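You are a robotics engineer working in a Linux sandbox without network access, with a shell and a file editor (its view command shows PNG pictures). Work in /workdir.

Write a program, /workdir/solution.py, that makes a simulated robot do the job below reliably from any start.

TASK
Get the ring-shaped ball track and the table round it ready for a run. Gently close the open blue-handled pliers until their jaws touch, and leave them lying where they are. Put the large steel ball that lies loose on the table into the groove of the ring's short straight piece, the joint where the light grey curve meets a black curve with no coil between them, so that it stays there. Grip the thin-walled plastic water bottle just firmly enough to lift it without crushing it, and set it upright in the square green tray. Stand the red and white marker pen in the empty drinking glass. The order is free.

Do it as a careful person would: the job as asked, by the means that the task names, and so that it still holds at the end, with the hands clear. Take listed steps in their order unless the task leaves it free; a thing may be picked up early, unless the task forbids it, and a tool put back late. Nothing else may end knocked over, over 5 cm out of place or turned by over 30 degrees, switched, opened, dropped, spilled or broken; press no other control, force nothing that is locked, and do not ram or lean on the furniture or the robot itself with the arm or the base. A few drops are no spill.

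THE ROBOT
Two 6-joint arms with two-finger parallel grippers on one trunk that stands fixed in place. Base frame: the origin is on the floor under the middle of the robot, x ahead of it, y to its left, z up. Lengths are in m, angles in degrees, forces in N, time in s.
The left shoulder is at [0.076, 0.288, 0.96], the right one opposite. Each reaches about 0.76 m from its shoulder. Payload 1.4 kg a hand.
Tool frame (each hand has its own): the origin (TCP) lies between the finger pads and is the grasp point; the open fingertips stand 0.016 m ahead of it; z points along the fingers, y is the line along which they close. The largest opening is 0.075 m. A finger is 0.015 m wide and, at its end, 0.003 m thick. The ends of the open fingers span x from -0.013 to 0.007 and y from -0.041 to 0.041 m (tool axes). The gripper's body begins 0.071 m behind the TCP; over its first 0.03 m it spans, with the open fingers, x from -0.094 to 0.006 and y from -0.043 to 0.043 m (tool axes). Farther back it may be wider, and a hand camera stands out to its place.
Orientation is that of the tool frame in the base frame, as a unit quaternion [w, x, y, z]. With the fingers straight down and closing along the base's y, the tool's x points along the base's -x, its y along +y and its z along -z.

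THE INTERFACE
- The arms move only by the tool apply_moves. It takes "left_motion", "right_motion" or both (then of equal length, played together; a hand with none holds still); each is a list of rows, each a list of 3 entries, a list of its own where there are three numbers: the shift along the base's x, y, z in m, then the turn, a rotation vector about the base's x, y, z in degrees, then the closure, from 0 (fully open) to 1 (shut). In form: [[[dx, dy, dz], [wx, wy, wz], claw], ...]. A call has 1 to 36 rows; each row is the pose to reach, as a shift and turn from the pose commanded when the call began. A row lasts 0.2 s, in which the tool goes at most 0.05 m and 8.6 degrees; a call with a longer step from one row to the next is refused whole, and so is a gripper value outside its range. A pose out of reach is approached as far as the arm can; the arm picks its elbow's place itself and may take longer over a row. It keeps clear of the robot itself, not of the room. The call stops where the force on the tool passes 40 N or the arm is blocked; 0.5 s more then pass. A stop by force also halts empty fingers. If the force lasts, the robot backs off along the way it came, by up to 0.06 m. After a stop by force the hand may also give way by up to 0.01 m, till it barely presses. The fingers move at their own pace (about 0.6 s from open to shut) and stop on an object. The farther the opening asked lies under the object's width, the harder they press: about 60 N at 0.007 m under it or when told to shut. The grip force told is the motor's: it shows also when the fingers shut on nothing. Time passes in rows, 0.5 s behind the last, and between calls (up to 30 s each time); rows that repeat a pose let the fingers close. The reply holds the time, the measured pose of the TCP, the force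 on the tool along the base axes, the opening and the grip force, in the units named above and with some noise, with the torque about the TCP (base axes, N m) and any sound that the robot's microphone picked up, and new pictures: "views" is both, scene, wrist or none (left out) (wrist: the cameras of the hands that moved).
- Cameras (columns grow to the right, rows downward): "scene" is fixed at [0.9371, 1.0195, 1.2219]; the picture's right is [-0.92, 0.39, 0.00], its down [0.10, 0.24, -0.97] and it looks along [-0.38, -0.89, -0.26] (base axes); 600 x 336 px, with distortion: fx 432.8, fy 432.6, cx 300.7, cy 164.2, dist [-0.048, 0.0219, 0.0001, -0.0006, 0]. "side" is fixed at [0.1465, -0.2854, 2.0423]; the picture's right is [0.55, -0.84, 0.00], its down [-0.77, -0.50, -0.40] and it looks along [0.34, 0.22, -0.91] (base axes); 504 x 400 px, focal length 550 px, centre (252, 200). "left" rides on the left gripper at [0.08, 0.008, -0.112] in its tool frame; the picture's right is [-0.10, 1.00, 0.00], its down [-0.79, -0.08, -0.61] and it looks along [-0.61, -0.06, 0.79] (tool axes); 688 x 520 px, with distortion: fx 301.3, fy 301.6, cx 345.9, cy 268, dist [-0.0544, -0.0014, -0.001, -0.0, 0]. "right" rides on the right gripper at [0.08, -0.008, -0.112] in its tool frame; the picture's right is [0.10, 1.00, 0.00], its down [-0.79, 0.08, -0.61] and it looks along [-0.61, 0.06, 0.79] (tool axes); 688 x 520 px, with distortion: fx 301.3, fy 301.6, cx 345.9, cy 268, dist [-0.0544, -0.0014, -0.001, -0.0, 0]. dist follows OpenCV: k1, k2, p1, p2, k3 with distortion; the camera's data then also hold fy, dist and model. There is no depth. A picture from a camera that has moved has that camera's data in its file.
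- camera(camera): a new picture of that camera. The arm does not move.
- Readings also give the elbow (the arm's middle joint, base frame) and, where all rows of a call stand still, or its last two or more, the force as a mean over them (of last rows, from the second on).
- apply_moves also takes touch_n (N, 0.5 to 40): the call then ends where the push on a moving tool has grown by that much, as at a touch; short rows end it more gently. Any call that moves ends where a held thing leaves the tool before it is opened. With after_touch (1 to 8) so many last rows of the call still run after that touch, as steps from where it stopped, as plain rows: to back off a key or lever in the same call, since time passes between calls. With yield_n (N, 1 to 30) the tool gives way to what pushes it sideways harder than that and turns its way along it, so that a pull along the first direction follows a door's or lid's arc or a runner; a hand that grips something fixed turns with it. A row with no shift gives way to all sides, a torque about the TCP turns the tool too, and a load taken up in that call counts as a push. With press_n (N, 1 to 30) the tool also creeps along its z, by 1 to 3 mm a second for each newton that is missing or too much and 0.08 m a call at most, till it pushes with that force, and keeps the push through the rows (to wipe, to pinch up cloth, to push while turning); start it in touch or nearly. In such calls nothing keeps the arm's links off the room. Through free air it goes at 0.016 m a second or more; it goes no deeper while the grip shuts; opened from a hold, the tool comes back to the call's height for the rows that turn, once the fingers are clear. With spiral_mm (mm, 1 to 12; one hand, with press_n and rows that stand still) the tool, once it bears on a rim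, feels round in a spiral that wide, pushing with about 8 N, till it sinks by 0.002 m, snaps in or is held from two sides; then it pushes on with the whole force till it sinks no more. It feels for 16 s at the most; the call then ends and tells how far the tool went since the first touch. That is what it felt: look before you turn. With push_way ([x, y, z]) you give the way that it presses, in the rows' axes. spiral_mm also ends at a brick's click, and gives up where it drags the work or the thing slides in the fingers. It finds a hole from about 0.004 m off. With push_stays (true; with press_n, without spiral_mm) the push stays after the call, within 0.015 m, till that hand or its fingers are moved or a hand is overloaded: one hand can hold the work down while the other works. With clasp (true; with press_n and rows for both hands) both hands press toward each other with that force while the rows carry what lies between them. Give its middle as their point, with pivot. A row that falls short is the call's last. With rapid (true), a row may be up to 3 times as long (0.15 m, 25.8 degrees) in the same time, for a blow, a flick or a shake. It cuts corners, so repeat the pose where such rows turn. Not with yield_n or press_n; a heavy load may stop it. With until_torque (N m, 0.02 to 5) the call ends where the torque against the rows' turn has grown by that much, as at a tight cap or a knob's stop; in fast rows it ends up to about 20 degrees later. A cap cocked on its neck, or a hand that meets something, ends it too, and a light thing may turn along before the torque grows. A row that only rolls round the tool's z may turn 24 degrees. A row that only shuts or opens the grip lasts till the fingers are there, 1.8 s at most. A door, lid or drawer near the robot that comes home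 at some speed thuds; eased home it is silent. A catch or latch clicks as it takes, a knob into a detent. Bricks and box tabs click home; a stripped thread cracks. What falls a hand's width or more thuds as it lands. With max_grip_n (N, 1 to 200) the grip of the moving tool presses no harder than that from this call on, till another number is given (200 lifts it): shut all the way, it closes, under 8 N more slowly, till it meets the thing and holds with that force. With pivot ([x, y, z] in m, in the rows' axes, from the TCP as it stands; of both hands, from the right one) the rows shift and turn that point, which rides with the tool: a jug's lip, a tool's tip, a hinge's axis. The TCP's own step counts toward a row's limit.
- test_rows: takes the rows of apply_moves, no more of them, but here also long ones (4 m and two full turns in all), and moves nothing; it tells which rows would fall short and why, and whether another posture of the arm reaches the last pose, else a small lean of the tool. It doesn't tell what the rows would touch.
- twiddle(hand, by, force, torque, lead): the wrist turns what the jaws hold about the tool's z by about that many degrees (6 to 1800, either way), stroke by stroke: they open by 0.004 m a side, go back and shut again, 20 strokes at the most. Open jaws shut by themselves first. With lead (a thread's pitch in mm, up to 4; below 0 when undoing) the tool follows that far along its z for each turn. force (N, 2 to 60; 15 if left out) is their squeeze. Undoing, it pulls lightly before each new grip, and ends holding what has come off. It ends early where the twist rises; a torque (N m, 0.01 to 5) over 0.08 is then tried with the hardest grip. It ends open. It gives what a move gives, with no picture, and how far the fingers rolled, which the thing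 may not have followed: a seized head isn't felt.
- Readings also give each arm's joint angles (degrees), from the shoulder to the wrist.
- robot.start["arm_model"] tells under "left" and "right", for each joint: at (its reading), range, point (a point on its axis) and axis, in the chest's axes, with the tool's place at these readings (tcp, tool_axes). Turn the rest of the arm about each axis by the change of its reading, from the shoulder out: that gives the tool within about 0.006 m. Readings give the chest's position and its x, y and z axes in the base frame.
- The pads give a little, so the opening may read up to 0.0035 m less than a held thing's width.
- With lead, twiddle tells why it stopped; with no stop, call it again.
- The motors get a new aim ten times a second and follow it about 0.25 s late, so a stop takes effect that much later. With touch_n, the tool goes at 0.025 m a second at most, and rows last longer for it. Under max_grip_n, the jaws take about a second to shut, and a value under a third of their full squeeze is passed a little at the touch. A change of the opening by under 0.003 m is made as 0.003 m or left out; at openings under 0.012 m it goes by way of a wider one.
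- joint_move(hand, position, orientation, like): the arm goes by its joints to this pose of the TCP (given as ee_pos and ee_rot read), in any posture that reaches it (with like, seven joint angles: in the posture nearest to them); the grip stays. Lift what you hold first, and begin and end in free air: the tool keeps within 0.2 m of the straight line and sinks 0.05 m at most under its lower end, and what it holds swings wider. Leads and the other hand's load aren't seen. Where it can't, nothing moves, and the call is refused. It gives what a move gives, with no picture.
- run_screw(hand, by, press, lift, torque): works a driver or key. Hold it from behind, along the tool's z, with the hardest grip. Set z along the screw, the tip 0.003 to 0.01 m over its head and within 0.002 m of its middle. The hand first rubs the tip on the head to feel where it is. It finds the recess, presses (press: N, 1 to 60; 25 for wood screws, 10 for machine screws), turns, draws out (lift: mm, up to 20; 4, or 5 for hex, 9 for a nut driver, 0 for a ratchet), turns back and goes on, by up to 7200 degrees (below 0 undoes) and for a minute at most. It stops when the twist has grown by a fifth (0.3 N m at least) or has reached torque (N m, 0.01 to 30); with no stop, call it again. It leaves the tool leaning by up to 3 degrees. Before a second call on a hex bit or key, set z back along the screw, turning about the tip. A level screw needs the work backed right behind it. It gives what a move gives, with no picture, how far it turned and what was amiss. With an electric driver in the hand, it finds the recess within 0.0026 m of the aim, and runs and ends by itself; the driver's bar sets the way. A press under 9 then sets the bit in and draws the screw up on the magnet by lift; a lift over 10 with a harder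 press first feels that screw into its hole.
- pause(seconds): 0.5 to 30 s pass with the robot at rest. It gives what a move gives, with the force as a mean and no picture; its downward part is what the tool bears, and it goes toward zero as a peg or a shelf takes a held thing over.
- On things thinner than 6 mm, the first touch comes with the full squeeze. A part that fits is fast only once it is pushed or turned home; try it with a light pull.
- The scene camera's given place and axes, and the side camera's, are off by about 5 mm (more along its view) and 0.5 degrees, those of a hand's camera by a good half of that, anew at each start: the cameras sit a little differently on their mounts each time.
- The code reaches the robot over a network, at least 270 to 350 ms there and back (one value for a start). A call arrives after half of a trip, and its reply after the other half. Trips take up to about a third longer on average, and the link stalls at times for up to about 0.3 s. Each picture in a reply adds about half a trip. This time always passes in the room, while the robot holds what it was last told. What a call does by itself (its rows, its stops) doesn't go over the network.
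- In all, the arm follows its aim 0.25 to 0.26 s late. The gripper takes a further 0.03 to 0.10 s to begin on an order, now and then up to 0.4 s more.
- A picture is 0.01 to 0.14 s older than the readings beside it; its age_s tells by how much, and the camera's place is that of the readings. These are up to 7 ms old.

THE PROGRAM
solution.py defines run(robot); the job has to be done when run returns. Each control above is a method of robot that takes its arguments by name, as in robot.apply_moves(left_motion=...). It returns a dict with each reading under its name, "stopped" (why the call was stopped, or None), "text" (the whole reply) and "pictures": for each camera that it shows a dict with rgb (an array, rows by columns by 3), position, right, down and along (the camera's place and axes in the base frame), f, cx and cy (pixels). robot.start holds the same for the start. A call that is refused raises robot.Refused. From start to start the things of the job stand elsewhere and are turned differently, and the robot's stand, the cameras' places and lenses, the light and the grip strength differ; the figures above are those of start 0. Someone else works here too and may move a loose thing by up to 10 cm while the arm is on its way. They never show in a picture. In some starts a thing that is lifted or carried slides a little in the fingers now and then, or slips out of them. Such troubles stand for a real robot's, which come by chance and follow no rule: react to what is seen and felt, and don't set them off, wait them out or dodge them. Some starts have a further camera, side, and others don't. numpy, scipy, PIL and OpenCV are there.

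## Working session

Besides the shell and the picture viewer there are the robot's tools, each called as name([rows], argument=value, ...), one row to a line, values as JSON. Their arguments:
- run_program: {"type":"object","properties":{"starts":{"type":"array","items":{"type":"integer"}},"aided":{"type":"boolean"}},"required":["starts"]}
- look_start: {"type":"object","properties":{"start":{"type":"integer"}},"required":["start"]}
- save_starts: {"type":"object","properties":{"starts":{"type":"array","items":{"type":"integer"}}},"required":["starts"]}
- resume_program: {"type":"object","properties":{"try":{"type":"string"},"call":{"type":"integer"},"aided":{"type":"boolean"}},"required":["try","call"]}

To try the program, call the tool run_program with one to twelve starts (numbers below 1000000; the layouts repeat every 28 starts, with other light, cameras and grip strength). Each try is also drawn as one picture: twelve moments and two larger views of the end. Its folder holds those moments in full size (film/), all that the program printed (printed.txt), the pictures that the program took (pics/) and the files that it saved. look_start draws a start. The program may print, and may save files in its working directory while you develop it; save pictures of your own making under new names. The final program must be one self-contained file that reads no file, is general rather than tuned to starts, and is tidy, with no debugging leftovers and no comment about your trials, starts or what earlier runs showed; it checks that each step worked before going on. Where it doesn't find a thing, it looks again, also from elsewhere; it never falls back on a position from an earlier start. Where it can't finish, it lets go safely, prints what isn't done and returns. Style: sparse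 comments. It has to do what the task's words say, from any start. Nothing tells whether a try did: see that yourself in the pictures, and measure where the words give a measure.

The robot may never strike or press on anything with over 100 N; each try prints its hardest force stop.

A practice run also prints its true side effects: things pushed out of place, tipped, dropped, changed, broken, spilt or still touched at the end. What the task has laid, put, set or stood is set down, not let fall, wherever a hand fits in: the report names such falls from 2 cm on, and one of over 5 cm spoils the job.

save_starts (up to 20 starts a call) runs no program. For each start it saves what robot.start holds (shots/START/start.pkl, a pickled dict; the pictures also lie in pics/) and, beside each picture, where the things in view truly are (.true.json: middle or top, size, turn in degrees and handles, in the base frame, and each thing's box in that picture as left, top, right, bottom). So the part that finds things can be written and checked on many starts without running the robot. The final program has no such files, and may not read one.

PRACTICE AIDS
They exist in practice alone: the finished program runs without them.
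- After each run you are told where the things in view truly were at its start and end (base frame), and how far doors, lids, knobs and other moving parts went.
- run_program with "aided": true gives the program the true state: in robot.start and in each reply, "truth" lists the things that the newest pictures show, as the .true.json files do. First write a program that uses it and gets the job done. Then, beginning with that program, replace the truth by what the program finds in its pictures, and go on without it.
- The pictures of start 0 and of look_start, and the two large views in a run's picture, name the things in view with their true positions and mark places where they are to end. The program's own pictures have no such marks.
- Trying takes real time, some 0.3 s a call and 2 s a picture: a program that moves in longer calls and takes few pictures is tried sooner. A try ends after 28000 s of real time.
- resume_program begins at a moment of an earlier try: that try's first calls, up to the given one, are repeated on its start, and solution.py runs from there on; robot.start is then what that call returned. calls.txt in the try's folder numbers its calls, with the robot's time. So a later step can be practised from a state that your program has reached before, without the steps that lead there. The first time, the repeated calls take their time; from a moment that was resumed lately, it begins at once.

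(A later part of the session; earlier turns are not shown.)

```bash
cd /workdir; cat src/a_kin.py src/b_cal.py
```

```text
"""Closes the pliers, seats the ball, stands the pen in the glass and sets the bottle in the tray."""
from dataclasses import dataclass
from itertools import combinations, product

import cv2
import numpy as np
from scipy.sparse.csgraph import dijkstra
from scipy.spatial.transform import Rotation

HANDS = ("left", "right")
SIDE = {"left": 1.0, "right": -1.0}
UP = np.array([0.0, 0.0, 1.0])

# Shapes of the things, in metres.
BALL_RADIUS = 0.009
PEN_RADIUS, PEN_HALF = 0.009, 0.068
GLASS_RADIUS, GLASS_TOP = 0.039, 0.092
BOTTLE_RADIUS, BOTTLE_TOP = 0.032, 0.214
TRAY_HALF, TRAY_TOP = 0.05, 0.02
# One handle of the shut pliers, from the pivot.
HANDLE = np.array([[-0.0185, 0.0104], [-0.0240, 0.0135], [-0.0326, 0.0179], [-0.0410, 0.0214], [-0.0494, 0.0244],
                   [-0.0574, 0.0262], [-0.0654, 0.0272], [-0.0730, 0.0269], [-0.0805, 0.0258], [-0.0873, 0.0243],
                   [-0.0920, 0.0232]])
STRAIGHT, CURVE_RADIUS, GROOVE_HEIGHT = 0.04, 0.15, 0.051
# Corners of the track's cross-section: inward from the groove, height, and the side that is solid.
TRACK_CORNERS = [(-0.033, 0.0, 1), (-0.033, 0.041, 1), (-0.01, 0.063, -1), (0.0095, 0.054, -1), (0.0235, 0.0385, -1),
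                 (0.0235, 0.0, -1)]


class Failed(Exception):
    """A step did not work out."""


def unit(v):
    return v / np.maximum(np.linalg.norm(v, axis=-1, keepdims=True), 1e-12)


def norm(v):
    return np.linalg.norm(v, axis=-1)


def turn(axis, degrees):
    a = np.radians(np.asarray(degrees, float))
    i, j = (axis + 1) % 3, (axis + 2) % 3
    m = np.zeros(a.shape + (3, 3))
    m[..., axis, axis] = 1
    m[..., i, i] = m[..., j, j] = np.cos(a)
    m[..., j, i] = np.sin(a)
    m[..., i, j] = -np.sin(a)
    return m


def level(degrees):
    return turn(2, degrees)[..., 0]


def bearing(v):
    return np.degrees(np.arctan2(v[..., 1], v[..., 0]))


def rotvec(m):
    return Rotation.from_matrix(m).as_rotvec()


def rotmat(v):
    return Rotation.from_rotvec(v).as_matrix()


def grid(*axes):
    return np.array(list(product(*axes)), float)


def circle(radius, count=24):
    return radius * level(np.arange(count) * 360 / count)[:, :2]


# ---------------------------------------------------------------- kinematics

# Joints, in degrees: yaw, shoulder, elbow, wrist pitch, wrist swing, roll.
LOWER = np.array([-148.0, -88, 13.8, -88, -88, -118])
UPPER = np.array([148.0, 118, 175, 88, 88, 118])
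UPPER_ARM = np.array([0, 0, 0.264])
FOREARM = np.array([0.245, 0, 0.06])
WRIST = np.array([0, 0, -0.074])
TOOL = np.array([0.044, 0, 0.1663])
SHOULDER = np.array([0.02, 0, 0])
FINGERS_DOWN = np.diag([-1.0, 1, -1])


def arm_base(hand):
    return np.array([0.06, 0.3 * SIDE[hand], 0.96])


def from_reading(hand, r):
    s = SIDE[hand]
    return np.array([-s * r[0], r[1], r[3], r[4], s * (r[5] - 90), s * r[6]])


def to_reading(hand, q):
    s = SIDE[hand]
    return [float(a) for a in (-s * q[0], q[1], 0, q[2], q[3], 90 + s * q[4], s * q[5])]


def links(hand, q):
    """Origin and axes of the upper arm, forearm, wrist and tool."""
    yaw, shoulder, elbow, pitch, swing, roll = np.moveaxis(np.asarray(q, float), -1, 0)
    base = turn(2, yaw)
    r1 = base @ turn(1, shoulder)
    r2 = base @ turn(1, shoulder + elbow - 90)
    r3 = base @ turn(1, shoulder + elbow + pitch - 180)
    r4 = r3 @ turn(0, swing) @ turn(2, roll) @ FINGERS_DOWN
    p1 = arm_base(hand) + base @ SHOULDER
    p2 = p1 + r1 @ UPPER_ARM
    p3 = p2 + r2 @ FOREARM
    return (p1, r1), (p2, r2), (p3, r3), (p3 + r3 @ WRIST + r4 @ TOOL, r4)


def forward(hand, q):
    return links(hand, q)[3]


def inverse(hand, p, r):
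    """Elbow-up joint angles for tool poses; NaN where out of reach."""
    w = p - r @ TOOL - arm_base(hand)
    yaw = bearing(w)
    m = turn(2, -yaw) @ r @ FINGERS_DOWN
    lean = np.arctan2(m[..., 0, 2], m[..., 2, 2])
    lean = np.where(lean > np.pi / 2, lean - 2 * np.pi, lean)
    swing = -np.arcsin(np.clip(m[..., 1, 2], -1, 1))
    roll = np.arctan2(m[..., 1, 0], m[..., 1, 1])
    out = norm(w[..., :2]) - SHOULDER[0] - WRIST[2] * np.sin(lean)
    up = w[..., 2] - WRIST[2] * np.cos(lean)
    a, b = norm(UPPER_ARM), norm(FOREARM)
    cosine = (out**2 + up**2 - a * a - b * b) / (2 * a * b)
    bend = np.arccos(np.where(np.abs(cosine) <= 1, cosine, np.nan))
    shoulder = np.arctan2(out, up) - np.arctan2(b * np.sin(bend), a + b * np.cos(bend))
    elbow = bend + np.arctan2(FOREARM[2], FOREARM[0])
    rest = np.stack([shoulder, elbow, lean + np.pi - shoulder - elbow, swing, roll], -1)
    return np.concatenate([yaw[..., None], np.degrees(rest)], -1)


def tool_axes(heading, tilt, roll=0.0, swing=0.0):
    """Fingers tilted from straight down toward the heading."""
    return turn(2, heading) @ turn(1, -np.asarray(tilt)) @ turn(0, swing) @ turn(2, roll) @ FINGERS_DOWN


# ---------------------------------------------------------------- cameras and calibration

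CAMERA_AT = {h: np.array([0.08, 0.008 * SIDE[h], -0.1112]) for h in HANDS}
FINGERTIPS = np.array([[0.0056, -0.0395, 0.0153], [0.0056, 0.0395, 0.0153]])
# Errors of an arm: joint offsets (degrees), the camera mount's turn (degrees) and shift (mm), the give of
# shoulder, elbow and wrist under their own weight (degrees per N m), and the tool's shift at WORK_POSE (mm).
ARM_USUAL = np.r_[np.zeros(12), 0.035, 0.04, 0.3, np.zeros(3)]
ARM_SPREAD = np.array([0.6, 0.6, 0.8, 3.5, 2.0, 3.5, 0.3, 0.3, 0.3, 3.0, 3.0, 3.0, 0.03, 0.08, 0.15, 6.0, 6.0, 6.0])
WORK_POSE = np.array([15.0, 50, 85, 30, 0, 0])
POSTURE_SPREAD = np.r_[0.2, 0.2, 0.2, 0.4, 0.4, 0.4, np.full(9, 1e-4), 1.5, 1.5, 1.5]
PICTURE_SPREAD = np.array([0.0015] * 3 + [0.0004] * 3)


def joint_error(errors, q):
    shoulder, elbow, pitch = np.moveaxis(np.radians(q[..., 1:4]), -1, 0)
    on_wrist = 1.3 * np.sin(shoulder + elbow + pitch) * np.cos(np.radians(q[..., 4]))
    on_elbow = on_wrist + 4.4 * np.sin(shoulder + elbow - 0.24)
    on_shoulder = on_elbow + 7.8 * np.sin(shoulder)
    error = np.broadcast_to(errors[:6], q.shape).copy()
    error[..., 1:4] += errors[12:15] * np.stack([on_shoulder, on_elbow, on_wrist], -1)
    return error


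def mirrored(hand, q):
    return np.asarray(q, float) * [-SIDE[hand], 1, 1, 1, -SIDE[hand], -SIDE[hand]]


def base_shift(hand, errors):
    q = mirrored(hand, WORK_POSE)
    return errors[15:] / 1000 + forward(hand, q)[0] - forward(hand, q + joint_error(errors, q))[0]


def true_pose(hand, errors, q):
    p, r = forward(hand, q + joint_error(errors, q))
    return p + base_shift(hand, errors), r


class View:
    """A hand camera's picture with the pose it was taken from."""

    def __init__(self, hand, picture, reading, in_front=()):
        self.hand = hand
        self.rgb = np.ascontiguousarray(picture["rgb"])
        self.size = self.rgb.shape[1::-1]
        self.focal = np.array([picture["f"], picture.get("fy", picture["f"])])
        self.centre = np.array([picture["cx"], picture["cy"]])
        self.dist = np.array(picture.get("dist", np.zeros(5)), float)
        self.joints = from_reading(hand, reading[hand + "_joint angles"])
        self.gap = reading[hand + "_finger_gap"]
        self.read_at = np.array(picture["position"], float)
        self.read_axes = rotmat(rotvec(np.stack([picture[k] for k in ("right", "down", "along")], 1)))
        self.in_front = in_front
        self.cache = {}
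        self.place(ARM_USUAL)

    def place(self, errors):
        self.errors = errors
        self.at, self.axes = self.pose_with(errors)

    def pose_with(self, errors):
        p0, r0 = forward(self.hand, self.joints)
        p1, r1 = true_pose(self.hand, errors, self.joints)
        at = p1 + r1 @ (r0.T @ (self.read_at - p0) + errors[9:12] / 1000)
        return at, r1 @ rotmat(np.radians(errors[6:9])) @ r0.T @ self.read_axes

    def pixels_on_tool(self, errors, points):
        p, r = true_pose(self.hand, errors, self.joints)
        at, axes = self.pose_with(errors)
        return self.pixels((p + points @ r.T - at) @ axes)

    def pixels(self, local):
        depth = np.maximum(local[..., 2], 1e-4)
        x, y = local[..., 0] / depth, local[..., 1] / depth
        k1, k2, p1, p2, k3 = self.dist
        r2 = np.minimum(x * x + y * y, 3.2)
        gain = 1 + r2 * (k1 + r2 * (k2 + r2 * k3))
        u = x * gain + 2 * p1 * x * y + p2 * (r2 + 2 * x * x)
        v = y * gain + 2 * p2 * x * y + p1 * (r2 + 2 * y * y)
        pixels = np.stack([u, v], -1) * self.focal + self.centre
        return np.where((x * x + y * y < 3.2)[..., None], pixels, -999.0)

    def project(self, points):
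        return self.pixels((points - self.at) @ self.axes)

    def local_rays(self, pixels):
        matrix = np.array([[self.focal[0], 0, self.centre[0]], [0, self.focal[1], self.centre[1]], [0, 0, 1]])
        flat = cv2.undistortPoints(np.asarray(pixels, float).reshape(-1, 1, 2), matrix, self.dist)[:, 0]
        return unit(np.c_[flat, np.ones(len(flat))])

    def layer(self, make):
        if make not in self.cache:
            self.cache[make] = make(self)
        return self.cache[make]


def hand_parts(gap):
    """Corner points, in the tool frame, of convex pieces that cover what a hand's camera sees of it."""
    profile = np.array([[0.007, 0.016, 0.003], [-0.009, 0.016, 0.003], [0.007, -0.056, 0.028],
                        [-0.05, -0.056, 0.028], [-0.088, -0.056, 0.006], [0.007, -0.066, 0.028]])
    parts = [grid([-0.094, 0.006], [-0.05, 0.05], [-0.062, -0.1])]
    for side in (-1, 1):
        parts.append(np.array([[x, side * (gap / 2 + k * t), z] for x, z, t in profile for k in (0, 1)]))
        parts.append(grid([-0.09, 0.007], [side * (gap / 2 + 0.028), 0], [-0.057, -0.07]))
    return parts


def unhidden(view):
    """1 where the picture is clear of the robot and what it holds."""
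    mask = np.ones(view.size[::-1], np.uint8)
    for part in hand_parts(view.gap):
        pixels = view.pixels_on_tool(view.errors, part)
        cv2.fillConvexPoly(mask, cv2.convexHull(pixels[pixels[:, 0] > -900].round().astype(np.int32)), 0)
    for ball in view.in_front:
        local = (ball[:3] - view.at) @ view.axes
        rim = view.pixels(local + ball[3] * circle(1, 8) @ np.linalg.svd(local[None])[2][1:])
        if (rim[:, 0] > -900).sum() > 2:
            cv2.fillConvexPoly(mask, cv2.convexHull(rim[rim[:, 0] > -900].round().astype(np.int32)), 0)
    return cv2.erode(mask, np.ones((7, 7), np.uint8))


def find_fingertips(views):
    """Pixels of the two open fingertips: the hand is what stays dark in all its pictures."""
    steady = np.percentile([v.rgb.max(2) for v in views], 70, axis=0).astype(np.float32)
    tips = []
    for guess in views[0].pixels_on_tool(ARM_USUAL, FINGERTIPS):
        x, y = np.round(guess).astype(int) - [32, 30]
        patch = cv2.resize(steady[y:y + 72, x:x + 64], None, fx=4, fy=4, interpolation=cv2.INTER_CUBIC)
        dark = patch < (np.percentile(patch[-24:], 10) + np.median(patch[:100])) / 2
        count, labels = cv2.connectedComponents(dark.astype(np.uint8))
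        at_foot = np.bincount(labels[-1], minlength=count + 1)[1:]
        rows, columns = np.nonzero(labels == at_foot.argmax() + 1)
        if len(rows) < 500 or rows.min() < 3:
            return None
        top = rows <= np.sort(rows)[40] + 16
        tips.append(np.array([columns[top].mean(), rows[top].mean()]) / 4 - 0.375 + [x, y])
    return np.array(tips)


def features(view):
    grey = cv2.GaussianBlur(cv2.cvtColor(view.rgb, cv2.COLOR_RGB2GRAY), (0, 0), 0.7)
    grey = cv2.createCLAHE(3, (6, 6)).apply(grey)
    sift = cv2.SIFT_create(2500, 3, 0.02, 10, 1.6, True)
    points, codes = sift.detectAndCompute(grey, cv2.erode(unhidden(view), np.ones((13, 13), np.uint8)))
    if len(points) < 8:
        return np.zeros((0, 3)), np.zeros((0, 128), np.float32)
    return view.local_rays([p.pt for p in points]), np.sqrt(codes / codes.sum(1, keepdims=True))


def match(a, b, gate):
    """Rays to the same spots in two views, sought within gate radians of the epipolar plane."""
    (rays_a, codes_a), (rays_b, codes_b) = a.layer(features), b.layer(features)
    if min(len(rays_a), len(rays_b)) < 8 or norm(b.at - a.at) < 0.02:
        return rays_a[:0], rays_b[:0]
    base = unit(b.at - a.at)
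    da, db = (rays_a @ a.axes.T).astype(np.float32), (rays_b @ b.axes.T).astype(np.float32)
    likeness = codes_a @ codes_b.T
    likeness[np.abs(unit(np.cross(base, da)).astype(np.float32) @ db.T) > gate] = 0
    likeness[(da @ base)[:, None] < (db @ base)[None] - gate] = 0
    rows, best = np.arange(len(da)), likeness.argmax(1)
    first = likeness[rows, best]
    mutual = first >= likeness.max(0)[best]
    likeness[rows, best] = 0
    keep = mutual & (first > 0.9) & (1 - first < 0.6 * (1 - likeness.max(1)))
    return rays_a[keep], rays_b[best[keep]]


def epipolar_misses(a, b, rays_a, rays_b):
    """Misses in pixels, and their slopes by the turn and shift of both cameras."""
    da, db, base = rays_a @ a.axes.T, rays_b @ b.axes.T, b.at - a.at
    across_a, across_b, normal = np.cross(db, base), np.cross(base, da), np.cross(da, db)
    size = np.maximum(np.hypot(norm(across_a), norm(across_b)), 0.2 * norm(base))[:, None]
    miss, on_a, on_b = (normal @ base)[:, None] / size, (da @ base)[:, None], (db @ base)[:, None]
    stretch = 2 * base - on_a * da - on_b * db
    slope = np.c_[np.cross(da, across_a), -normal, np.cross(db, across_b), normal]
    slope -= miss / size * np.c_[on_a * across_b, -stretch, -on_b * across_a, stretch]
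    return a.focal[0] * miss[:, 0], a.focal[0] * slope / size


def crossing_heights(a, b, rays_a, rays_b):
    """Heights at which matched rays cross, with the same slopes, and how sure each height is."""
    def heights(move):
        da, db = rays_a @ (rotmat(move[:3]) @ a.axes).T, rays_b @ (rotmat(move[6:9]) @ b.axes).T
        at, normal = a.at + move[3:6], np.cross(da, db)
        depth = np.sum(np.cross(b.at + move[9:] - at, db) * normal, 1) / (norm(normal) ** 2 + 1e-9)
        return at[2] + da[:, 2] * depth

    height = heights(np.zeros(12))
    slope = np.stack([(heights(step) - height) / 1e-5 for step in np.eye(12) * 1e-5], 1)
    return height, slope, 0.4 / a.focal[0] * norm(slope[:, [0, 1, 2, 6, 7, 8]]) + 0.0003


def pose_slope(view):
    """How the camera turns and shifts with each of its arm's errors."""
    at, axes = view.pose_with(view.errors)
    poses = [view.pose_with(view.errors + step) for step in np.eye(len(ARM_USUAL)) * 0.01]
    return np.array([np.r_[rotvec(r @ axes.T), p - at] for p, r in poses]).T / 0.01


def fingertip_misses(view, tips):
    def miss(errors):
        return (view.pixels_on_tool(errors, FINGERTIPS) - tips).ravel() / 0.4

    now = miss(view.errors)
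    return now, np.stack([(miss(view.errors + step) - now) / 0.01 for step in np.eye(len(ARM_USUAL)) * 0.01], 1)


def robust(miss, slope):
    weight = 1 / (1 + miss * miss)
    return miss * weight, slope * weight[:, None]


def newton_step(terms):
    miss, slope = (np.concatenate(part) for part in zip(*terms))
    return -np.linalg.solve(slope.T @ slope, slope.T @ miss)


class Calibration:
    """The arms' errors and the table's height that make the survey pictures agree."""

    def __init__(self, views):
        self.views = views
        size = len(ARM_USUAL)
        usual = np.r_[ARM_USUAL, ARM_USUAL, np.zeros(6 * len(views) + 1)]
        spread = np.r_[ARM_SPREAD, ARM_SPREAD, np.tile(PICTURE_SPREAD, len(views)), 1e3]
        self._apply(usual)
        own = [[view for view in views if view.hand == hand] for hand in HANDS]
        tips = [find_fingertips(group) for group in own]
        x = usual
        for fine, gate, scales in ((False, 0.25, np.geomspace(30, 1, 18)), (True, 0.008, np.geomspace(2, 0.8, 8))):
            pairs = [(i, j, *match(views[i], views[j], gate)) for i, j in combinations(range(len(views)), 2)]
            pairs = [pair for pair in pairs if len(pair[2]) >= 6]
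            if fine:
                x[-1] = self._table_level(pairs)
            for scale in scales:
                slopes = np.zeros((len(views), 6, len(x)))
                for k, view in enumerate(views):
                    slopes[k, :, size * HANDS.index(view.hand) + np.arange(size)] = pose_slope(view).T
                    slopes[k, :, 2 * size + 6 * k + np.arange(6)] = np.eye(6)
                terms = [((x - usual) / spread, np.diag(1 / spread))]
                for i, j, rays_a, rays_b in pairs:
                    both = np.r_[slopes[i], slopes[j]]
                    miss, slope = epipolar_misses(views[i], views[j], rays_a, rays_b)
                    terms.append(robust(miss / scale, slope @ both / scale))
                    if fine:
                        height, slope, doubt = crossing_heights(views[i], views[j], rays_a, rays_b)
                        slope = slope @ both - np.eye(len(x))[-1]
                        weight = (np.abs(miss) < 1.2) / (2 * scale * doubt)
                        terms.append(robust((height - x[-1]) * weight, slope * weight[:, None]))
                for n in range(2):
                    if tips[n] is not None:
                        miss, slope = fingertip_misses(own[n][0], tips[n])
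                        terms.append((miss, np.pad(slope, ((0, 0), (n * size, len(x) - (n + 1) * size)))))
                x = x + newton_step(terms)
                self._apply(x)
        self._table_level(pairs)
        self.table = x[-1]

    def _apply(self, x):
        size = len(ARM_USUAL)
        self.errors = dict(zip(HANDS, x[:2 * size].reshape(2, size)))
        for view, own in zip(self.views, x[2 * size:-1].reshape(-1, 6)):
            view.place(self.errors[view.hand])
            view.axes, view.at = rotmat(own[:3]) @ view.axes, view.at + own[3:]

    def _table_level(self, pairs):
        levels = np.arange(0.6, 0.9, 0.0005)
        votes = np.zeros(len(levels))
        for i, j, *rays in pairs:
            height, _, doubt = crossing_heights(self.views[i], self.views[j], *rays)
            good = (np.abs(epipolar_misses(self.views[i], self.views[j], *rays)[0]) < 0.8) & (doubt < 0.004)
            votes += np.exp(-0.5 * ((height[good] - levels[:, None]) / 0.002) ** 2).sum(1)
        self.support = votes.max()
        return levels[votes.argmax()]

    def locate(self, view):
        """Refits the arm's errors, for this picture's posture, to what the picture shares with the survey."""
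        usual = self.errors[view.hand]
        view.place(usual)
        pairs = [(other, *match(view, other, 0.03)) for other in self.views]
        for scale in np.geomspace(5, 0.8, 9):
            miss, slope = (np.concatenate(part) for part in zip(*(epipolar_misses(view, *pair) for pair in pairs)))
            prior = (view.errors - usual) / POSTURE_SPREAD, np.diag(1 / POSTURE_SPREAD)
            view.place(view.errors + newton_step([prior, robust(miss / scale, slope[:, :6] @ pose_slope(view) / scale)]))
        view.support = np.sum(np.abs(miss) < 1)
        if view.support < 40:
            view.place(usual)
```

```bash
cd /workdir; cat src/c_see.py src/d_solids.py
```

```text
# ---------------------------------------------------------------- finding things

@dataclass
class Thing:
    at: np.ndarray
    yaw: float = 0.0
    score: float = 0.0
    opening: float = 0.0

    def point(self, x, y=0.0, z=0.0):
        return self.at + turn(2, self.yaw) @ [x, y, z]


def tint(view):
    """Log colours relative to the wood."""
    logs = np.log(cv2.GaussianBlur(view.rgb.astype(np.float32), (0, 0), 0.6) + 10)
    some = logs[::4, ::4][view.layer(unhidden)[::4, ::4] > 0]
    r, g, b = some.T
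    wood = (r - g > 0.04) & (r - g < 0.35) & (g - b > 0.02) & (g - b < 0.5) & (g > 4.3) & (r < 5.55)
    usual = np.median(some[wood], 0) if wood.sum() > 300 else np.log([190, 155, 130], dtype=np.float32)
    return np.moveaxis(logs - usual, -1, 0)


def ramp(value, low, high):
    return np.clip((value - low) / (high - low), 0, 1)


def red(view):
    r, g, b = view.layer(tint)
    return ramp(r - g, 0.15, 0.5) * ramp(g - b, 0.45, 0.25)


def green(view):
    r, g, b = view.layer(tint)
    return ramp(g - r, 0.3, 0.7) * ramp(g - b, -0.2, -0.05)


def blue(view):
    r, g, b = view.layer(tint)
    return ramp(b - g, 0.3, 0.7)


def yellow(view):
    r, g, b = view.layer(tint)
    return ramp(g - b, 0.2, 0.6) * ramp(g - r, 0.3, 0.18)


def pale(view):
    r, g, b = view.layer(tint)
    return ramp(b - r, 0.05, 0.35)


def black(view):
    return ramp(view.layer(tint)[1], -0.5, -1.0)


def grey(view):
    return view.layer(pale) * (1 - view.layer(black))


def solid(view):
    return np.maximum(view.layer(pale), view.layer(black))


def hairline(view):
    return ramp(cv2.morphologyEx(view.layer(tint)[1], cv2.MORPH_BLACKHAT, np.ones((7, 7), np.uint8)), 0.03, 0.3)


# A pattern is a list of (layer, height, weight, points): where, in the thing's own frame, the layer
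# should show (weight above 0) or should not (weight below 0).

def beside(curve, *offsets):
    """The curve moved to its left by each offset."""
    left = unit(np.gradient(curve, axis=0))[:, ::-1] * [-1, 1]
    return np.concatenate([curve + offset * left for offset in offsets])


def edge(layer, height, curve, offsets, weight=1.0):
    """The layer shows to the left of the curve and not to its right."""
    return [(layer, height, side * weight, beside(curve, *side * np.array(offsets))) for side in (1, -1)]


def stretch(x0, x1, y=0.0, count=8):
    return np.c_[np.linspace(x0, x1, count), np.full(count, y)]


def tray_pattern():
    sides = [stretch(-0.043, 0.043, -TRAY_HALF, 5) @ turn(2, a)[:2, :2] for a in (0, 90, 180, 270)]
    pattern = [(green, 0.01, 4, circle(0.035, 12)), (green, 0.01, -4, circle(0.085, 12))]
    return pattern + [part for z in (0, TRAY_TOP) for side in sides for part in edge(green, z, side, (0.001, 0.003))]


def bottle_pattern():
    pattern = [(yellow, BOTTLE_TOP - 0.009, 2, circle(0.008, 8)), (yellow, BOTTLE_TOP - 0.009, -2, circle(0.04))]
    for z in (BOTTLE_TOP, BOTTLE_TOP - 0.018):
        pattern += [(yellow, z, 1, circle(0.0135)), (yellow, z, -1, circle(0.0175))]
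    return pattern


def glass_pattern():
    around = np.r_[circle(GLASS_RADIUS - 0.004, 40), circle(GLASS_RADIUS + 0.004, 40)]
    return [(hairline, GLASS_TOP, 1, circle(GLASS_RADIUS, 60)), (hairline, GLASS_TOP, -1, around)]


def ball_pattern():
    # The ball mirrors the wood in its lower part, so its pale patch lies above its middle.
    patch, around = np.r_[circle(0.002, 6), circle(0.004, 12)], np.r_[circle(0.009), circle(0.012), circle(0.017)]
    return [(pale, 0.0125, 1, patch), (solid, 0.0125, -2, around)]


def pen_pattern():
    cap, barrel = stretch(0.026, 0.066), stretch(-0.056, 0.016)
    ends = grid([-0.072, 0.072, -0.075, 0.075], [-0.004, 0.004])
    return [(red, PEN_RADIUS, 3, beside(cap, -0.007, -0.003, 0.003, 0.007)),
            (red, PEN_RADIUS, -2, beside(cap, -0.014, -0.011, 0.011, 0.014)),
            (red, PEN_RADIUS, 1, grid([-0.066, -0.063], [-0.004, 0.004])), (red, PEN_RADIUS, -1, ends),
            (red, PEN_RADIUS, -1, grid([-0.057, 0.018], [-0.004, 0.004])),
            (grey, PEN_RADIUS, 2, beside(barrel, -0.006, -0.002, 0.002, 0.006)),
            (grey, PEN_RADIUS, -2, beside(barrel, -0.014, -0.011, 0.011, 0.014))]


def pliers_handles(opening):
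    handle = HANDLE @ turn(2, opening / 2)[:2, :2]
    return handle, handle * [1, -1]


def pliers_pattern(opening):
    pattern = []
    for handle in pliers_handles(opening):
        beyond = [2 * handle[0] - handle[1], 2.5 * handle[-1] - 1.5 * handle[-2]]
        pattern += [(blue, 0.005, 1, beside(handle, -0.003, 0, 0.003)),
                    (blue, 0.005, -1, np.r_[beside(handle, -0.0075, 0.0075), beyond])]
    return pattern


def track(inward, part, arc=38):
    """A line along the groove, moved inward; the origin is the middle of the straight piece."""
    if part == "straight":
        return stretch(-STRAIGHT / 2, STRAIGHT / 2, inward, 4)
    angles = np.linspace(*{"black": (-90 - arc, -100), "grey": (-87, arc - 90)}[part], 8)
    centre = [-STRAIGHT / 2 if part == "black" else STRAIGHT / 2, CURVE_RADIUS]
    return centre + (CURVE_RADIUS - inward) * level(angles)[:, :2]


def ring_pattern():
    both = [np.concatenate([track(y, part, 60) for part in ("black", "straight", "grey")]) for y in (-0.055, 0.05)]
    joint = [grid(-STRAIGHT / 2 + side * np.array([0.003, 0.007, 0.012]), [-0.028, -0.02]) for side in (-1, 1)]
    return [(black, 0.045, 2, beside(track(-0.005, "black", 60), -0.02, 0, 0.015)), (solid, 0.035, -2, both[0]),
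            (grey, 0.045, 2, beside(track(-0.005, "grey", 60), -0.02, 0, 0.015)), (solid, 0.035, -2, both[1]),
            (black, 0.048, 1, joint[0]), (black, 0.048, -1, joint[1])]


def groove_pattern():
    """The corners of the track's cross-section are its outline from one side or another."""
    pattern = []
    for inward, height, side in TRACK_CORNERS:
        line = np.concatenate([track(inward, part) for part in ("black", "straight", "grey")])
        pattern += edge(solid, height, line[::side], (0.0008, 0.002))
    for inward, height in ((-0.028, 0.046), (-0.018, 0.055), (0.018, 0.044)):
        pattern += edge(black, height, grid([-STRAIGHT / 2], [inward - 0.003, inward + 0.003]), (0.001, 0.003, 0.006), 0.2)
    return pattern


def top_view(views, layer, points):
    """Evidence, from -1 to 1, that the layer shows at these points; 0 where they are hidden."""
    total, count = 0, 0
    for view in views:
        pixels = view.project(points).astype(np.float32)
        seen = cv2.remap(view.layer(unhidden), pixels, None, cv2.INTER_NEAREST)
        total = total + seen * (2 * cv2.remap(view.layer(layer), pixels, None, cv2.INTER_LINEAR) - 1)
        count = count + seen
    return total / (np.maximum(count, 1) + np.float32(0.05 * (len(views) - 1)))


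def search(patterns, views, centre, reach, step, yaws, allowed=None):
    """The best fit within reach of the centre; patterns maps each opening to its pattern."""
    margin = int(max(norm(part[3]).max() for pattern in patterns.values() for part in pattern) / step) + 2
    size = 2 * int(reach / step) + 1
    ticks = step * (np.arange(size + 2 * margin) - size // 2 - margin)
    plane = (centre + np.stack(np.broadcast_arrays(ticks[:, None], ticks, 0), -1)).astype(np.float32)
    places = plane[margin:-margin, margin:-margin]
    barred = 0 if allowed is None else 2 * ~allowed(places)
    maps, best = {}, Thing(centre, score=-9)
    for (opening, pattern), yaw in product(patterns.items(), yaws):
        scores = np.zeros((size, size), np.float32)
        for layer, height, weight, points in pattern:
            if (layer, height) not in maps:
                maps[layer, height] = top_view(views, layer, plane + height * UP)
            cells = np.round(points @ turn(2, yaw)[:2, :2].T / step).astype(int) + margin
            scores += weight / len(cells) * sum(maps[layer, height][i:i + size, j:j + size] for i, j in cells)
        scores = scores / sum(abs(part[2]) for part in pattern) - barred
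        cell = np.unravel_index(scores.argmax(), scores.shape)
        if scores[cell] > best.score:
            best = Thing(places[cell].astype(float), float(yaw), float(scores[cell]), opening)
    return best


@dataclass
class Kind:
    patterns: dict
    turns: float = 0
    least: float = 0.4
    fine: dict = None


KINDS = {
    "ring": Kind({0: ring_pattern()}, 360, 0.4, {0: groove_pattern()}),
    "tray": Kind({0: tray_pattern()}, 90, 0.3),
    "bottle": Kind({0: bottle_pattern()}, 0, 0.3),
    "glass": Kind({0: glass_pattern()}, 0, 0.2),
    "pen": Kind({0: pen_pattern()}, 360, 0.4),
    "pliers": Kind({a: pliers_pattern(a) for a in (3, 14, 25)}, 360, 0.4, {a: pliers_pattern(a) for a in range(-2, 33, 2)}),
    "ball": Kind({0: ball_pattern()}, 0, 0.62),
}


def find(name, views, centre, reach, allowed=None):
    kind = KINDS[name]
    rough = search(kind.patterns, views, centre, reach, 0.003 if kind.turns else 0.0015,
                   np.arange(0, max(kind.turns, 1), 5), allowed)
    if rough.score < kind.least:
        return None
    yaws = rough.yaw + (np.arange(-5, 5.1, 0.5) if kind.turns else np.zeros(1))
    thing = search(kind.fine or kind.patterns, views, rough.at, 0.009, 0.0006, yaws)
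    thing.score = rough.score
    return thing


# ---------------------------------------------------------------- obstacles

# The robot is covered by balls (x, y, z, radius); a solid is a function that gives the distance to it.
FINGER = np.array([[x, radius, z, radius]
                   for z, back, radius in ((0.014, -0.007, 0.002), (0.007, -0.012, 0.002), (-0.003, -0.02, 0.003),
                                           (-0.015, -0.032, 0.004), (-0.029, -0.05, 0.007), (-0.046, -0.082, 0.012))
                   for x in np.linspace(back + radius, 0.007 - radius, 3 if z > -0.01 else 4)])
PALM = np.r_[grid(np.linspace(-0.082, -0.006, 4), np.linspace(-0.038, 0.038, 4), [-0.073], [0.015]),
             grid([-0.044], [0], [-0.1, -0.125, -0.15, -0.175], [0.032]), [[-0.083, 0, -0.098, 0.02]],
             grid([0.02, 0.05], [0], [-0.13], [0.015]), grid([0.086], [-0.008, 0.008], [-0.12], [0.019])]
UPPER_ARM_BALLS = grid([0], [0], [0.1, 0.18, 0.264], [0.05])
FOREARM_BALLS = np.r_[grid([0.05, 0.1, 0.15, 0.2], [0], [0.06], [0.042]), [[0.245, 0, 0.06, 0.04]]]
WRIST_BALLS = np.array([[0, 0, -0.074, 0.038], [0.065, 0, -0.074, 0.036], [0.04, 0, -0.03, 0.03]])
NO_LOAD = np.zeros((0, 4))
BOTTLE_BALLS = np.r_[np.c_[circle(0.026, 10), np.full((10, 2), 0.006)], grid([0], [0], np.arange(0.032, 0.13, 0.024), [0.033]),
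                     [[0, 0, 0.16, 0.025], [0, 0, 0.198, 0.02]]]
PEN_BALLS = grid([0], [0], np.linspace(0.009, 2 * PEN_HALF - 0.009, 11), [0.01])


def moved(balls, p, r):
    centres = p[..., None, :] + balls[:, :3] @ np.swapaxes(r, -1, -2)
    return np.concatenate([centres, np.broadcast_to(balls[:, 3:], centres.shape[:-1] + (1,))], -1)


def finger_balls(gap):
    one = FINGER + [0, gap / 2, 0, 0]
    return np.r_[one, one * [1, -1, 1, 1]]


def post(a, b, radius, height, wall=None):
    """An upright solid around the line from a to b on the table; hollow if its wall's thickness is given."""
    def distance(points):
        along, offset = (b - a)[:2], (points - a)[..., :2]
        share = np.clip(offset @ along / (along @ along + 1e-12), 0, 1)
        side = norm(offset - share[..., None] * along) - radius
        side = side if wall is None else np.abs(side + wall / 2) - wall / 2
        above = points[..., 2] - a[2] - height
        return np.where((side > 0) & (above > 0), np.hypot(side, above), np.maximum(side, above))

    return distance


def track_solid(ring):
    corners = np.array(TRACK_CORNERS)[:, :2]
    normals = unit(np.diff(corners, axis=0))[:, ::-1] * [-1, 1]

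    def distance(points):
        local = (points - ring.point(0, CURVE_RADIUS + STRAIGHT / 2)) @ turn(2, ring.yaw)
        inward = CURVE_RADIUS - norm(np.maximum(np.abs(local[..., :2]) - STRAIGHT / 2, 0))
        section = np.stack([inward, local[..., 2]], -1)
        return (section @ normals.T - np.sum(corners[:-1] * normals, 1)).max(-1)

    return distance


def solids_of(name, thing):
    point, at = thing.point, thing.at
    if name == "ring":
        reach = CURVE_RADIUS + STRAIGHT / 2
        coils = [point(-reach, reach), point(reach, reach), point(0, 2 * reach)]
        return [track_solid(thing), post(point(0, reach), point(0, reach), 0.11, 0.07),
                post(point(-0.031, -0.013), point(-0.031, -0.02), 0.007, 0.073),
                post(point(-0.031, 0.019), point(-0.031, 0.019), 0.007, 0.06)] + [post(c, c, 0.045, 0.08) for c in coils]
    if name == "tray":
        corners = [point(*corner) for corner in (TRAY_HALF - 0.002) * np.array([[1, 1], [1, -1], [-1, -1], [-1, 1]])]
        return [post(corners[k - 1], corners[k], 0.002, TRAY_TOP) for k in range(4)]
    if name == "bottle":
        return [post(at, at, radius, height) for radius, height in ((BOTTLE_RADIUS, 0.14), (0.027, 0.17), (0.018, BOTTLE_TOP))]
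    if name == "glass":
        return [post(at, at, GLASS_RADIUS + 0.001, GLASS_TOP, wall=0.004)]
    if name == "pen":
        return [post(point(-0.06), point(0.06), PEN_RADIUS, 2 * PEN_RADIUS)]
    if name == "standing pen":
        return [post(point(0.02), point(0.05), 0.014, 0.135)]
    if name == "ball":
        return [post(at, at, BALL_RADIUS, 2 * BALL_RADIUS)]
    handles = [[point(*handle[k]) for k in (0, 4, 7, -1)] for handle in pliers_handles(thing.opening)]
    return [post(at, point(0.034), 0.01, 0.008)] + [post(h[k], h[k + 1], 0.005, 0.01) for h in handles for k in range(3)]


def balls_solid(balls):
    def distance(points):
        squares = np.sum(points**2, -1)[..., None] - 2 * points @ balls[:, :3].T + np.sum(balls[:, :3] ** 2, 1)
        return (np.sqrt(np.abs(squares)) - balls[:, 3]).min(-1)

    return distance


def clearance(balls, solids):
    return np.min([(solid(balls[..., :3]) - balls[..., 3]).min(-1) for solid in solids], 0)
```

```bash
cd /workdir; cat src/e_arm.py; cat dev/lib.py dev/rec.py dev/guard.py dev/mock0.py dev/mont.py
```

```text
# ---------------------------------------------------------------- moving the arms

FULL_GAP = 0.075
PARK = [-20, 0, 92, 76, 0, 0]
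# How far a joint's command has to lead it, going down and going up (degrees); refined as the arm moves.
USUAL_LEAD = np.array([[-0.2, -0.9, -0.9, -0.4, -0.3, -0.25], [0.2, 0.7, 0.3, 0.7, 0.3, 0.25]])


def slack(q):
    """Degrees to the nearest joint limit; below 0 where out of reach."""
    return np.nan_to_num(np.minimum(q - LOWER, UPPER - q).min(-1), nan=-99)


class Arm:
    def __init__(self, job, hand):
        self.job, self.hand = job, hand
        self.errors = ARM_USUAL
        self.command = self.joints
        self.leads = USUAL_LEAD.copy()
        self.last_way = np.zeros(6)
        self.closure = 0.0
        self.load = NO_LOAD
        self.picked_at = None

    @property
    def joints(self):
        return from_reading(self.hand, self.job.reading[self.hand + "_joint angles"])

    @property
    def gap(self):
        return self.job.reading[self.hand + "_finger_gap"]

    @property
    def other(self):
        return self.job.arms[HANDS[self.hand == "left"]]

    def pose(self, q=None):
        return true_pose(self.hand, self.errors, self.joints if q is None else q)

    def solve(self, p, r):
        q = inverse(self.hand, p - base_shift(self.hand, self.errors), r)
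        return q - joint_error(self.errors, q - self.errors[:6])

    def heading_to(self, point):
        return bearing(point - arm_base(self.hand))

    def balls(self, q, on_tool):
        shift = base_shift(self.hand, self.errors)
        parts = zip((UPPER_ARM_BALLS, FOREARM_BALLS, WRIST_BALLS, on_tool), links(self.hand, q + joint_error(self.errors, q)))
        return np.concatenate([moved(balls, p + shift, r) for balls, (p, r) in parts], -2)

    def body(self, q=None):
        return self.balls(self.joints if q is None else q, np.r_[PALM, finger_balls(self.gap), self.load])

    def obstacles(self, but=()):
        return self.job.solids(but) + [balls_solid(self.other.body() + [0, 0, 0, 0.01])]

    def line(self, start, p, r, steps=20):
        p0, r0 = self.pose(start)
        share = np.linspace(0, 1, steps)[:, None]
        return self.solve(p0 + share * (p - p0), rotmat(share * rotvec(r @ r0.T)) @ r0)

    def rate(self, p, r, away, gap, touched=()):
        """Cost of going straight from p + away to each pose; the fingers alone may come near what is touched."""
        q = self.solve(p + np.linspace(0, 1, 4)[:, None, None] * away, r)
        margin = slack(q).min(0)
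        able, room = margin > 3, np.full(len(p), -1.0)
        if able.any():
            fingers = moved(finger_balls(gap), *self.pose(q[:, able]))
            solids = self.obstacles(but=("table",) + tuple(touched))
            room[able] = np.minimum(clearance(fingers, solids) + 0.003,
                                    clearance(self.balls(q[:, able], PALM), self.obstacles())).min(0)
        cost = 3 * ramp(room, 0.025, 0.005) ** 2 + ramp(margin, 15, 3) ** 2
        return np.where(room > 0.005, cost, np.inf)

    def route(self, goal, start=None, straight=False, safe=0.03):
        """Legs of a clear way to the goal posture; straight legs keep a load upright."""
        start = self.joints if start is None else start
        random, solids = np.random.default_rng(0), self.obstacles()
        share = random.choice([0, 0.25, 0.5, 0.75, 1], (150, 1))
        spread = random.choice([0.3, 1], (150, 1))
        if straight:
            (p0, p1), (r0, r1) = self.pose(np.array([start, goal]))
            aside = spread * np.c_[random.normal(0, 0.07, (150, 2)), random.uniform(0, 0.16, 150)]
            vias = self.solve(p0 + share * (p1 - p0) + aside,
                              turn(2, random.normal(0, 8, 150)) @ rotmat(share * rotvec(r1 @ r0.T)) @ r0)
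        else:
            vias = start + share * (goal - start) + spread * random.normal([0, -15, 0, -5, 0, 0], 18, (150, 6))
        nodes = np.r_[[start, goal], vias[slack(vias) > 3]]
        room = clearance(self.body(nodes), solids)
        keep = (room > 0.6 * safe) | (np.arange(len(nodes)) < 2)
        nodes, room = nodes[keep], room[keep]
        marks = moved(grid([0, 0.08], [0], [0, -0.2], [0]), *self.pose(nodes))
        lengths = norm(marks[:, None] - marks).max(-1) + 0.0005 * np.abs(nodes[:, None] - nodes).max(-1)
        costs, legs, share = lengths + 0.05, {}, np.linspace(0, 1, 24)
        for _ in range(200):
            before, chain = dijkstra(costs, indices=1, return_predecessors=True)[1], [0]
            if before[0] < 0:
                break
            while chain[-1] != 1:
                chain.append(before[chain[-1]])
            pairs = list(zip(chain, chain[1:]))
            if all(pair in legs for pair in pairs):
                return [legs[pair] for pair in pairs]
            for i, j in (pair for pair in pairs if pair not in legs):
                leg = self.line(nodes[i], *self.pose(nodes[j]), 24) if straight else np.linspace(nodes[i], nodes[j], 24)
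                legs[i, j], legs[j, i], cost = leg, leg[::-1], np.inf
                if slack(leg[1:]).min() > -1:
                    free = clearance(self.body(leg), solids)
                    wanted = np.minimum(room[i] + 0.2 * share * lengths[i, j], room[j] + 0.2 * (1 - share) * lengths[i, j])
                    if free.min() > min(0.01, room[i] - 0.002, room[j] - 0.002):
                        cost = costs[i, j] + 30 * max(0, np.max(np.minimum(wanted, safe) - free))
                costs[i, j] = costs[j, i] = cost
        raise Failed(f"no clear way for the {self.hand} arm")

    def send(self, commands, closures=None, **options):
        p0, r0 = forward(self.hand, self.command)
        p, r = forward(self.hand, commands)
        closures = np.broadcast_to(self.closure if closures is None else closures, len(commands))
        rows = zip((p - p0).tolist(), np.degrees(rotvec(r @ r0.T)).tolist(), closures.tolist())
        reply = self.job.call("apply_moves", **{self.hand + "_motion": [list(row) for row in rows]}, **options)
        if reply["stopped"]:
            reached = np.r_[[self.command], commands]
            self.command = reached[norm(reached - self.joints).argmin()]
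            raise Failed(f"the {self.hand} arm stopped: {reply['stopped']}")
        self.command = commands[-1]

    def follow(self, path, pace=1.0, kick=1.0):
        """Plays a path of postures, easing in and out, with the command leading the joints by their friction."""
        if slack(path[1:]).min() < -3:
            raise Failed(f"out of the {self.hand} arm's reach")
        start, lead = self.joints, self.command - self.joints
        path = np.r_[[start], path[1:]]
        change = path[-1] - path[len(path) // 2 - 1]
        way = np.sign(change) * (np.abs(change) > 0.04)
        anew = (way != 0) & ((way != self.last_way) | (np.abs(change) > 3))
        usual = np.where(way > 0, self.leads[1], self.leads[0])
        path = path + lead + kick * anew * (usual - lead) * ramp(np.linspace(0, 1, len(path)), 0, 0.4)[:, None]
        p, r = forward(self.hand, path)
        turned = np.degrees(norm(rotvec(r[1:] @ np.swapaxes(r[:-1], 1, 2))))
        progress = np.r_[0, np.cumsum(np.maximum(norm(np.diff(p, axis=0)) / 0.042, turned / 6.5) / pace + 1e-6)]
        pieces = int(np.ceil(progress[-1] / 16))
        t = np.linspace(0, 1, int(1.5 * progress[-1] / pieces) + 3)[1:]
        for piece in range(pieces):
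            marks = (piece + t * t * (3 - 2 * t)) * progress[-1] / pieces
            self.send(np.stack([np.interp(marks, progress, joint) for joint in path.T], 1))
        self.last_way = np.where(way != 0, way, self.last_way)
        return way * (np.abs(change) > 1)

    def glide(self, path, pace=1.0):
        """Follows a path through free air, and learns the joints' friction from it."""
        way = self.follow(path, pace)
        for row, sign in enumerate((-1, 1)):
            seen = np.clip(self.command - self.joints, -2.5, 2.5)
            self.leads[row] += 0.5 * (way == sign) * (seen - self.leads[row])

    def travel(self, goal, pace=1.0, **options):
        if np.abs(goal - self.joints).max() > 1.5:
            for leg in self.route(goal, **options):
                self.glide(leg, pace)

    def slide(self, p, r, pace=0.4):
        self.glide(self.line(self.joints, p, r), pace)

    def reach(self, p, r, within=0.0015, pace=0.4):
        """Goes straight to a pose, and corrects what friction leaves over."""
        self.slide(p, r, pace)
        for n in range(6):
            self.rest()
            if norm(self.pose()[0] - p) < within * (1 + n / 4):
                break
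            self.follow(self.line(self.joints, p, r, 4), 0.3, kick=0.85 ** (n + 1))

    def lower(self, p, r, within=0.001):
        """Comes down to a pose at which something may touch, without forcing it."""
        for n in range(4):
            self.follow(self.line(self.joints, p, r, 8), 0.15, kick=1.0 if n == 0 else 0.5)
            self.rest()
            if self.pose()[0][2] - p[2] < within:
                break

    def rest(self):
        for _ in range(5):
            before = np.array(self.job.reading[self.hand + "_ee_pos"])
            if norm(self.job.call("pause", seconds=0.5)[self.hand + "_ee_pos"] - before) < 0.0006:
                break

    def park(self):
        q = mirrored(self.hand, PARK)
        if self.job.calibration:
            self.errors = self.job.calibration.errors[self.hand]
            self.travel(q)
        else:
            self.glide(np.linspace(self.joints, q, 24))
        p, r = forward(self.hand, q)
        x, y, z, w = Rotation.from_matrix(r).as_quat().tolist()
        self.job.call("joint_move", hand=self.hand, position=p.tolist(), orientation=[w, x, y, z], like=to_reading(self.hand, q))
        self.command = q

    def open(self, gap=FULL_GAP, rows=2):
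        closures = np.linspace(1 - self.gap / FULL_GAP, 1 - gap / FULL_GAP, rows + 1)[1:]
        self.closure, self.load = 1 - gap / FULL_GAP, NO_LOAD
        self.send(np.tile(self.command, (rows, 1)), np.clip(closures, 0, 1))

    def squeeze(self, force):
        self.closure = 1.0
        for _ in range(6):
            before = self.gap
            self.send(np.tile(self.command, (4, 1)), max_grip_n=force)
            if abs(before - self.gap) < 0.0005:
                break

    def look(self):
        self.rest()
        picture = self.job.robot.camera(camera=self.hand)["pictures"][self.hand]
        view = View(self.hand, picture, self.job.reading, np.r_[self.other.body(), moved(self.load, *self.pose())])
        if self.job.calibration:
            self.job.calibration.locate(view)
            self.errors = view.errors
        return view

    def look_at(self, target, unlike=(), clear_of=()):
        """A picture of a point from a viewpoint that nothing blocks, and that is unlike the given views."""
        heading, tilt, roll, distance = grid(range(0, 360, 30), (5, 20, 35, 50), range(0, 360, 45), (0.25, 0.32, 0.4)).T
        r = tool_axes(heading, tilt, roll)
        eyes = target - distance[:, None] * (r @ unit(np.array([-0.25, 0, 1])))
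        q = self.solve(eyes - r @ CAMERA_AT[self.hand], r)
        q, eyes = q[slack(q) > 5], eyes[slack(q) > 5]
        solids = self.obstacles() + [balls_solid(balls) for balls in clear_of]
        sights = eyes[:, None] + np.linspace(0, 0.8, 12)[:, None] * (target - eyes)[:, None]
        opaque = [balls_solid(self.other.body())] + self.job.solids(but=set(self.job.things) - {"bottle"} | {"table"})
        in_sight = np.min([solid(sights).min(-1) for solid in opaque], 0)
        cost = 3 * ramp(in_sight, 0.045, 0) + 3 * norm(eyes - target) + norm(unit(eyes - target)[:, :2])
        cost += 0.002 * np.abs(q - self.joints).max(-1) + np.where(clearance(self.body(q), solids) > 0.035, 0, np.inf)
        for view in unlike:
            cost += 2 * ramp(norm(unit(eyes - target) - unit(view.at - target)), 0.6, 0)
        if not np.isfinite(cost).any():
            raise Failed(f"no viewpoint for the {self.hand} camera")
        self.travel(q[cost.argmin()])
        return self.look()
import sys,glob,pickle,json,time,os
sys.path.insert(0,'/workdir/dev')
from mont import mont
for _f in sorted(glob.glob('/workdir/src/*.py')): exec(compile(open(_f).read(),_f,'exec'))
np.set_printoptions(precision=4,suppress=True,linewidth=170)
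def load(run):
    L=pickle.load(open(f'/workdir/runs/{run}/log.pkl','rb')); out=[]; T={}
    for d in L:
        for c,P in d['pictures'].items():
            if c in HANDS:
                P=dict(P); P['rgb']=cv2.imdecode(P['rgb'],1)[...,::-1]; v=View(c,P,d); v.tag=d['tag']; v.rep=d; out.append(v)
        for t in d.get('truth',[]): T.setdefault(t['name']+('_top' if 'top' in t else ''),t)
    return out,T,L
def scene(run):
    Vs,T,L=load(run); Vs=[v for v in Vs if v.tag=='view']; E,table,P=pickle.load(open(f'/workdir/dev/{run}.cal2','rb'))
    for v,(a,r) in zip(Vs,P): v.at,v.axes,v.errors=a,r,E[v.hand]
    return Vs,T,table
RUNS=['006_start0']+[f'008_start{n}' for n in (2,5,6,7,11,16,17,18,21)]

import pickle
class Rec:
    def __init__(s,robot):
        s.r=robot; s.Refused=robot.Refused; s.start=robot.start; s.log=[]; s.tag='start'; s.last=robot.start; s.keep('start',{},robot.start)
    def keep(s,name,args,rep):
        if 'left_ee_pos' in rep: s.last=rep
        d={k:v for k,v in s.last.items() if k.startswith(('left_','right_'))}
        d.update({k:v for k,v in rep.items() if k!='pictures'})
        d['pictures']={c:{k:(v if k!='rgb' else cv2.imencode('.png',v[...,::-1])[1]) for k,v in P.items()} for c,P in (rep.get('pictures') or {}).items() if c in HANDS}
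        d['tag']=s.tag; d['call']=name; d['args']=args; s.log.append(d); return rep
    def __getattr__(s,name):
        return lambda **k: s.keep(name,k,getattr(s.r,name)(**k))
    def save(s): pickle.dump(s.log,open('log.pkl','wb'))

_run=run
def run(robot):
    import signal, faulthandler
    def boom(*a): raise TimeoutError('watchdog')
    try:
        signal.signal(signal.SIGALRM,boom); signal.alarm(WATCHDOG)
    except Exception as e: print('no alarm',e)
    try: faulthandler.dump_traceback_later(WATCHDOG+60,exit=True)
    except Exception as e: print('no faulthandler',e)
    try: _run(robot)
    finally:
        try: signal.alarm(0); faulthandler.cancel_dump_traceback_later()
        except Exception: pass
import sys,pickle,json,glob,time,os,numpy as np
src=open('/workdir/solution.py').read(); G={}; exec(src,G)
from scipy.spatial.transform import Rotation as Rot
class Mock:
    class Refused(Exception): pass
    def __init__(s,n):
        s.start=pickle.load(open(f'/workdir/shots/{n}/start.pkl','rb'))
        s.start['truth']=[t for f in glob.glob(f'/workdir/shots/{n}/pics/*.true.json') for t in json.load(open(f))['things']]
        s.st={k:v for k,v in s.start.items() if k!='pictures'}; s.n=0
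    def rep(s): s.n+=1; return dict(s.st,pictures={})
    def joint_move(s,hand,position,orientation,like=None):
        s.st[hand+'_ee_pos']=position; s.st[hand+'_ee_rot']=orientation; s.st[hand+'_joint angles']=like; return s.rep()
    def pause(s,seconds): return s.rep()
    def camera(s,camera): return dict(pictures={camera:s.start['pictures'][camera]})
    def apply_moves(s,**k): return s.rep()
os.chdir('/tmp')
for n in sys.argv[1:]:
    t=time.time(); m=Mock(n); G['run'](m); print('calls',m.n,'time',time.time()-t)
import sys, cv2, numpy as np
def mont(files, out, cols=3, scale=1.0, labels=None):
    ims=[cv2.imread(f) if isinstance(f,str) else f for f in files]
    ims=[cv2.resize(i,None,fx=scale,fy=scale,interpolation=cv2.INTER_AREA if scale<1 else cv2.INTER_CUBIC) for i in ims]
    h=max(i.shape[0] for i in ims); w=max(i.shape[1] for i in ims)
    rows=(len(ims)+cols-1)//cols
    M=np.zeros((rows*h,cols*w,3),np.uint8)
    for k,i in enumerate(ims):
        r,c=divmod(k,cols); M[r*h:r*h+i.shape[0],c*w:c*w+i.shape[1]]=i
        l=labels[k] if labels else (files[k][-28:] if isinstance(files[k],str) else str(k))
        cv2.putText(M,l,(c*w+3,r*h+14),0,0.45,(0,0,0),3);cv2.putText(M,l,(c*w+3,r*h+14),0,0.45,(0,255,255),1)
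    cv2.imwrite(out,M)
if __name__=='__main__':
    mont(sys.argv[4:],sys.argv[1],int(sys.argv[2]),float(sys.argv[3]))
```

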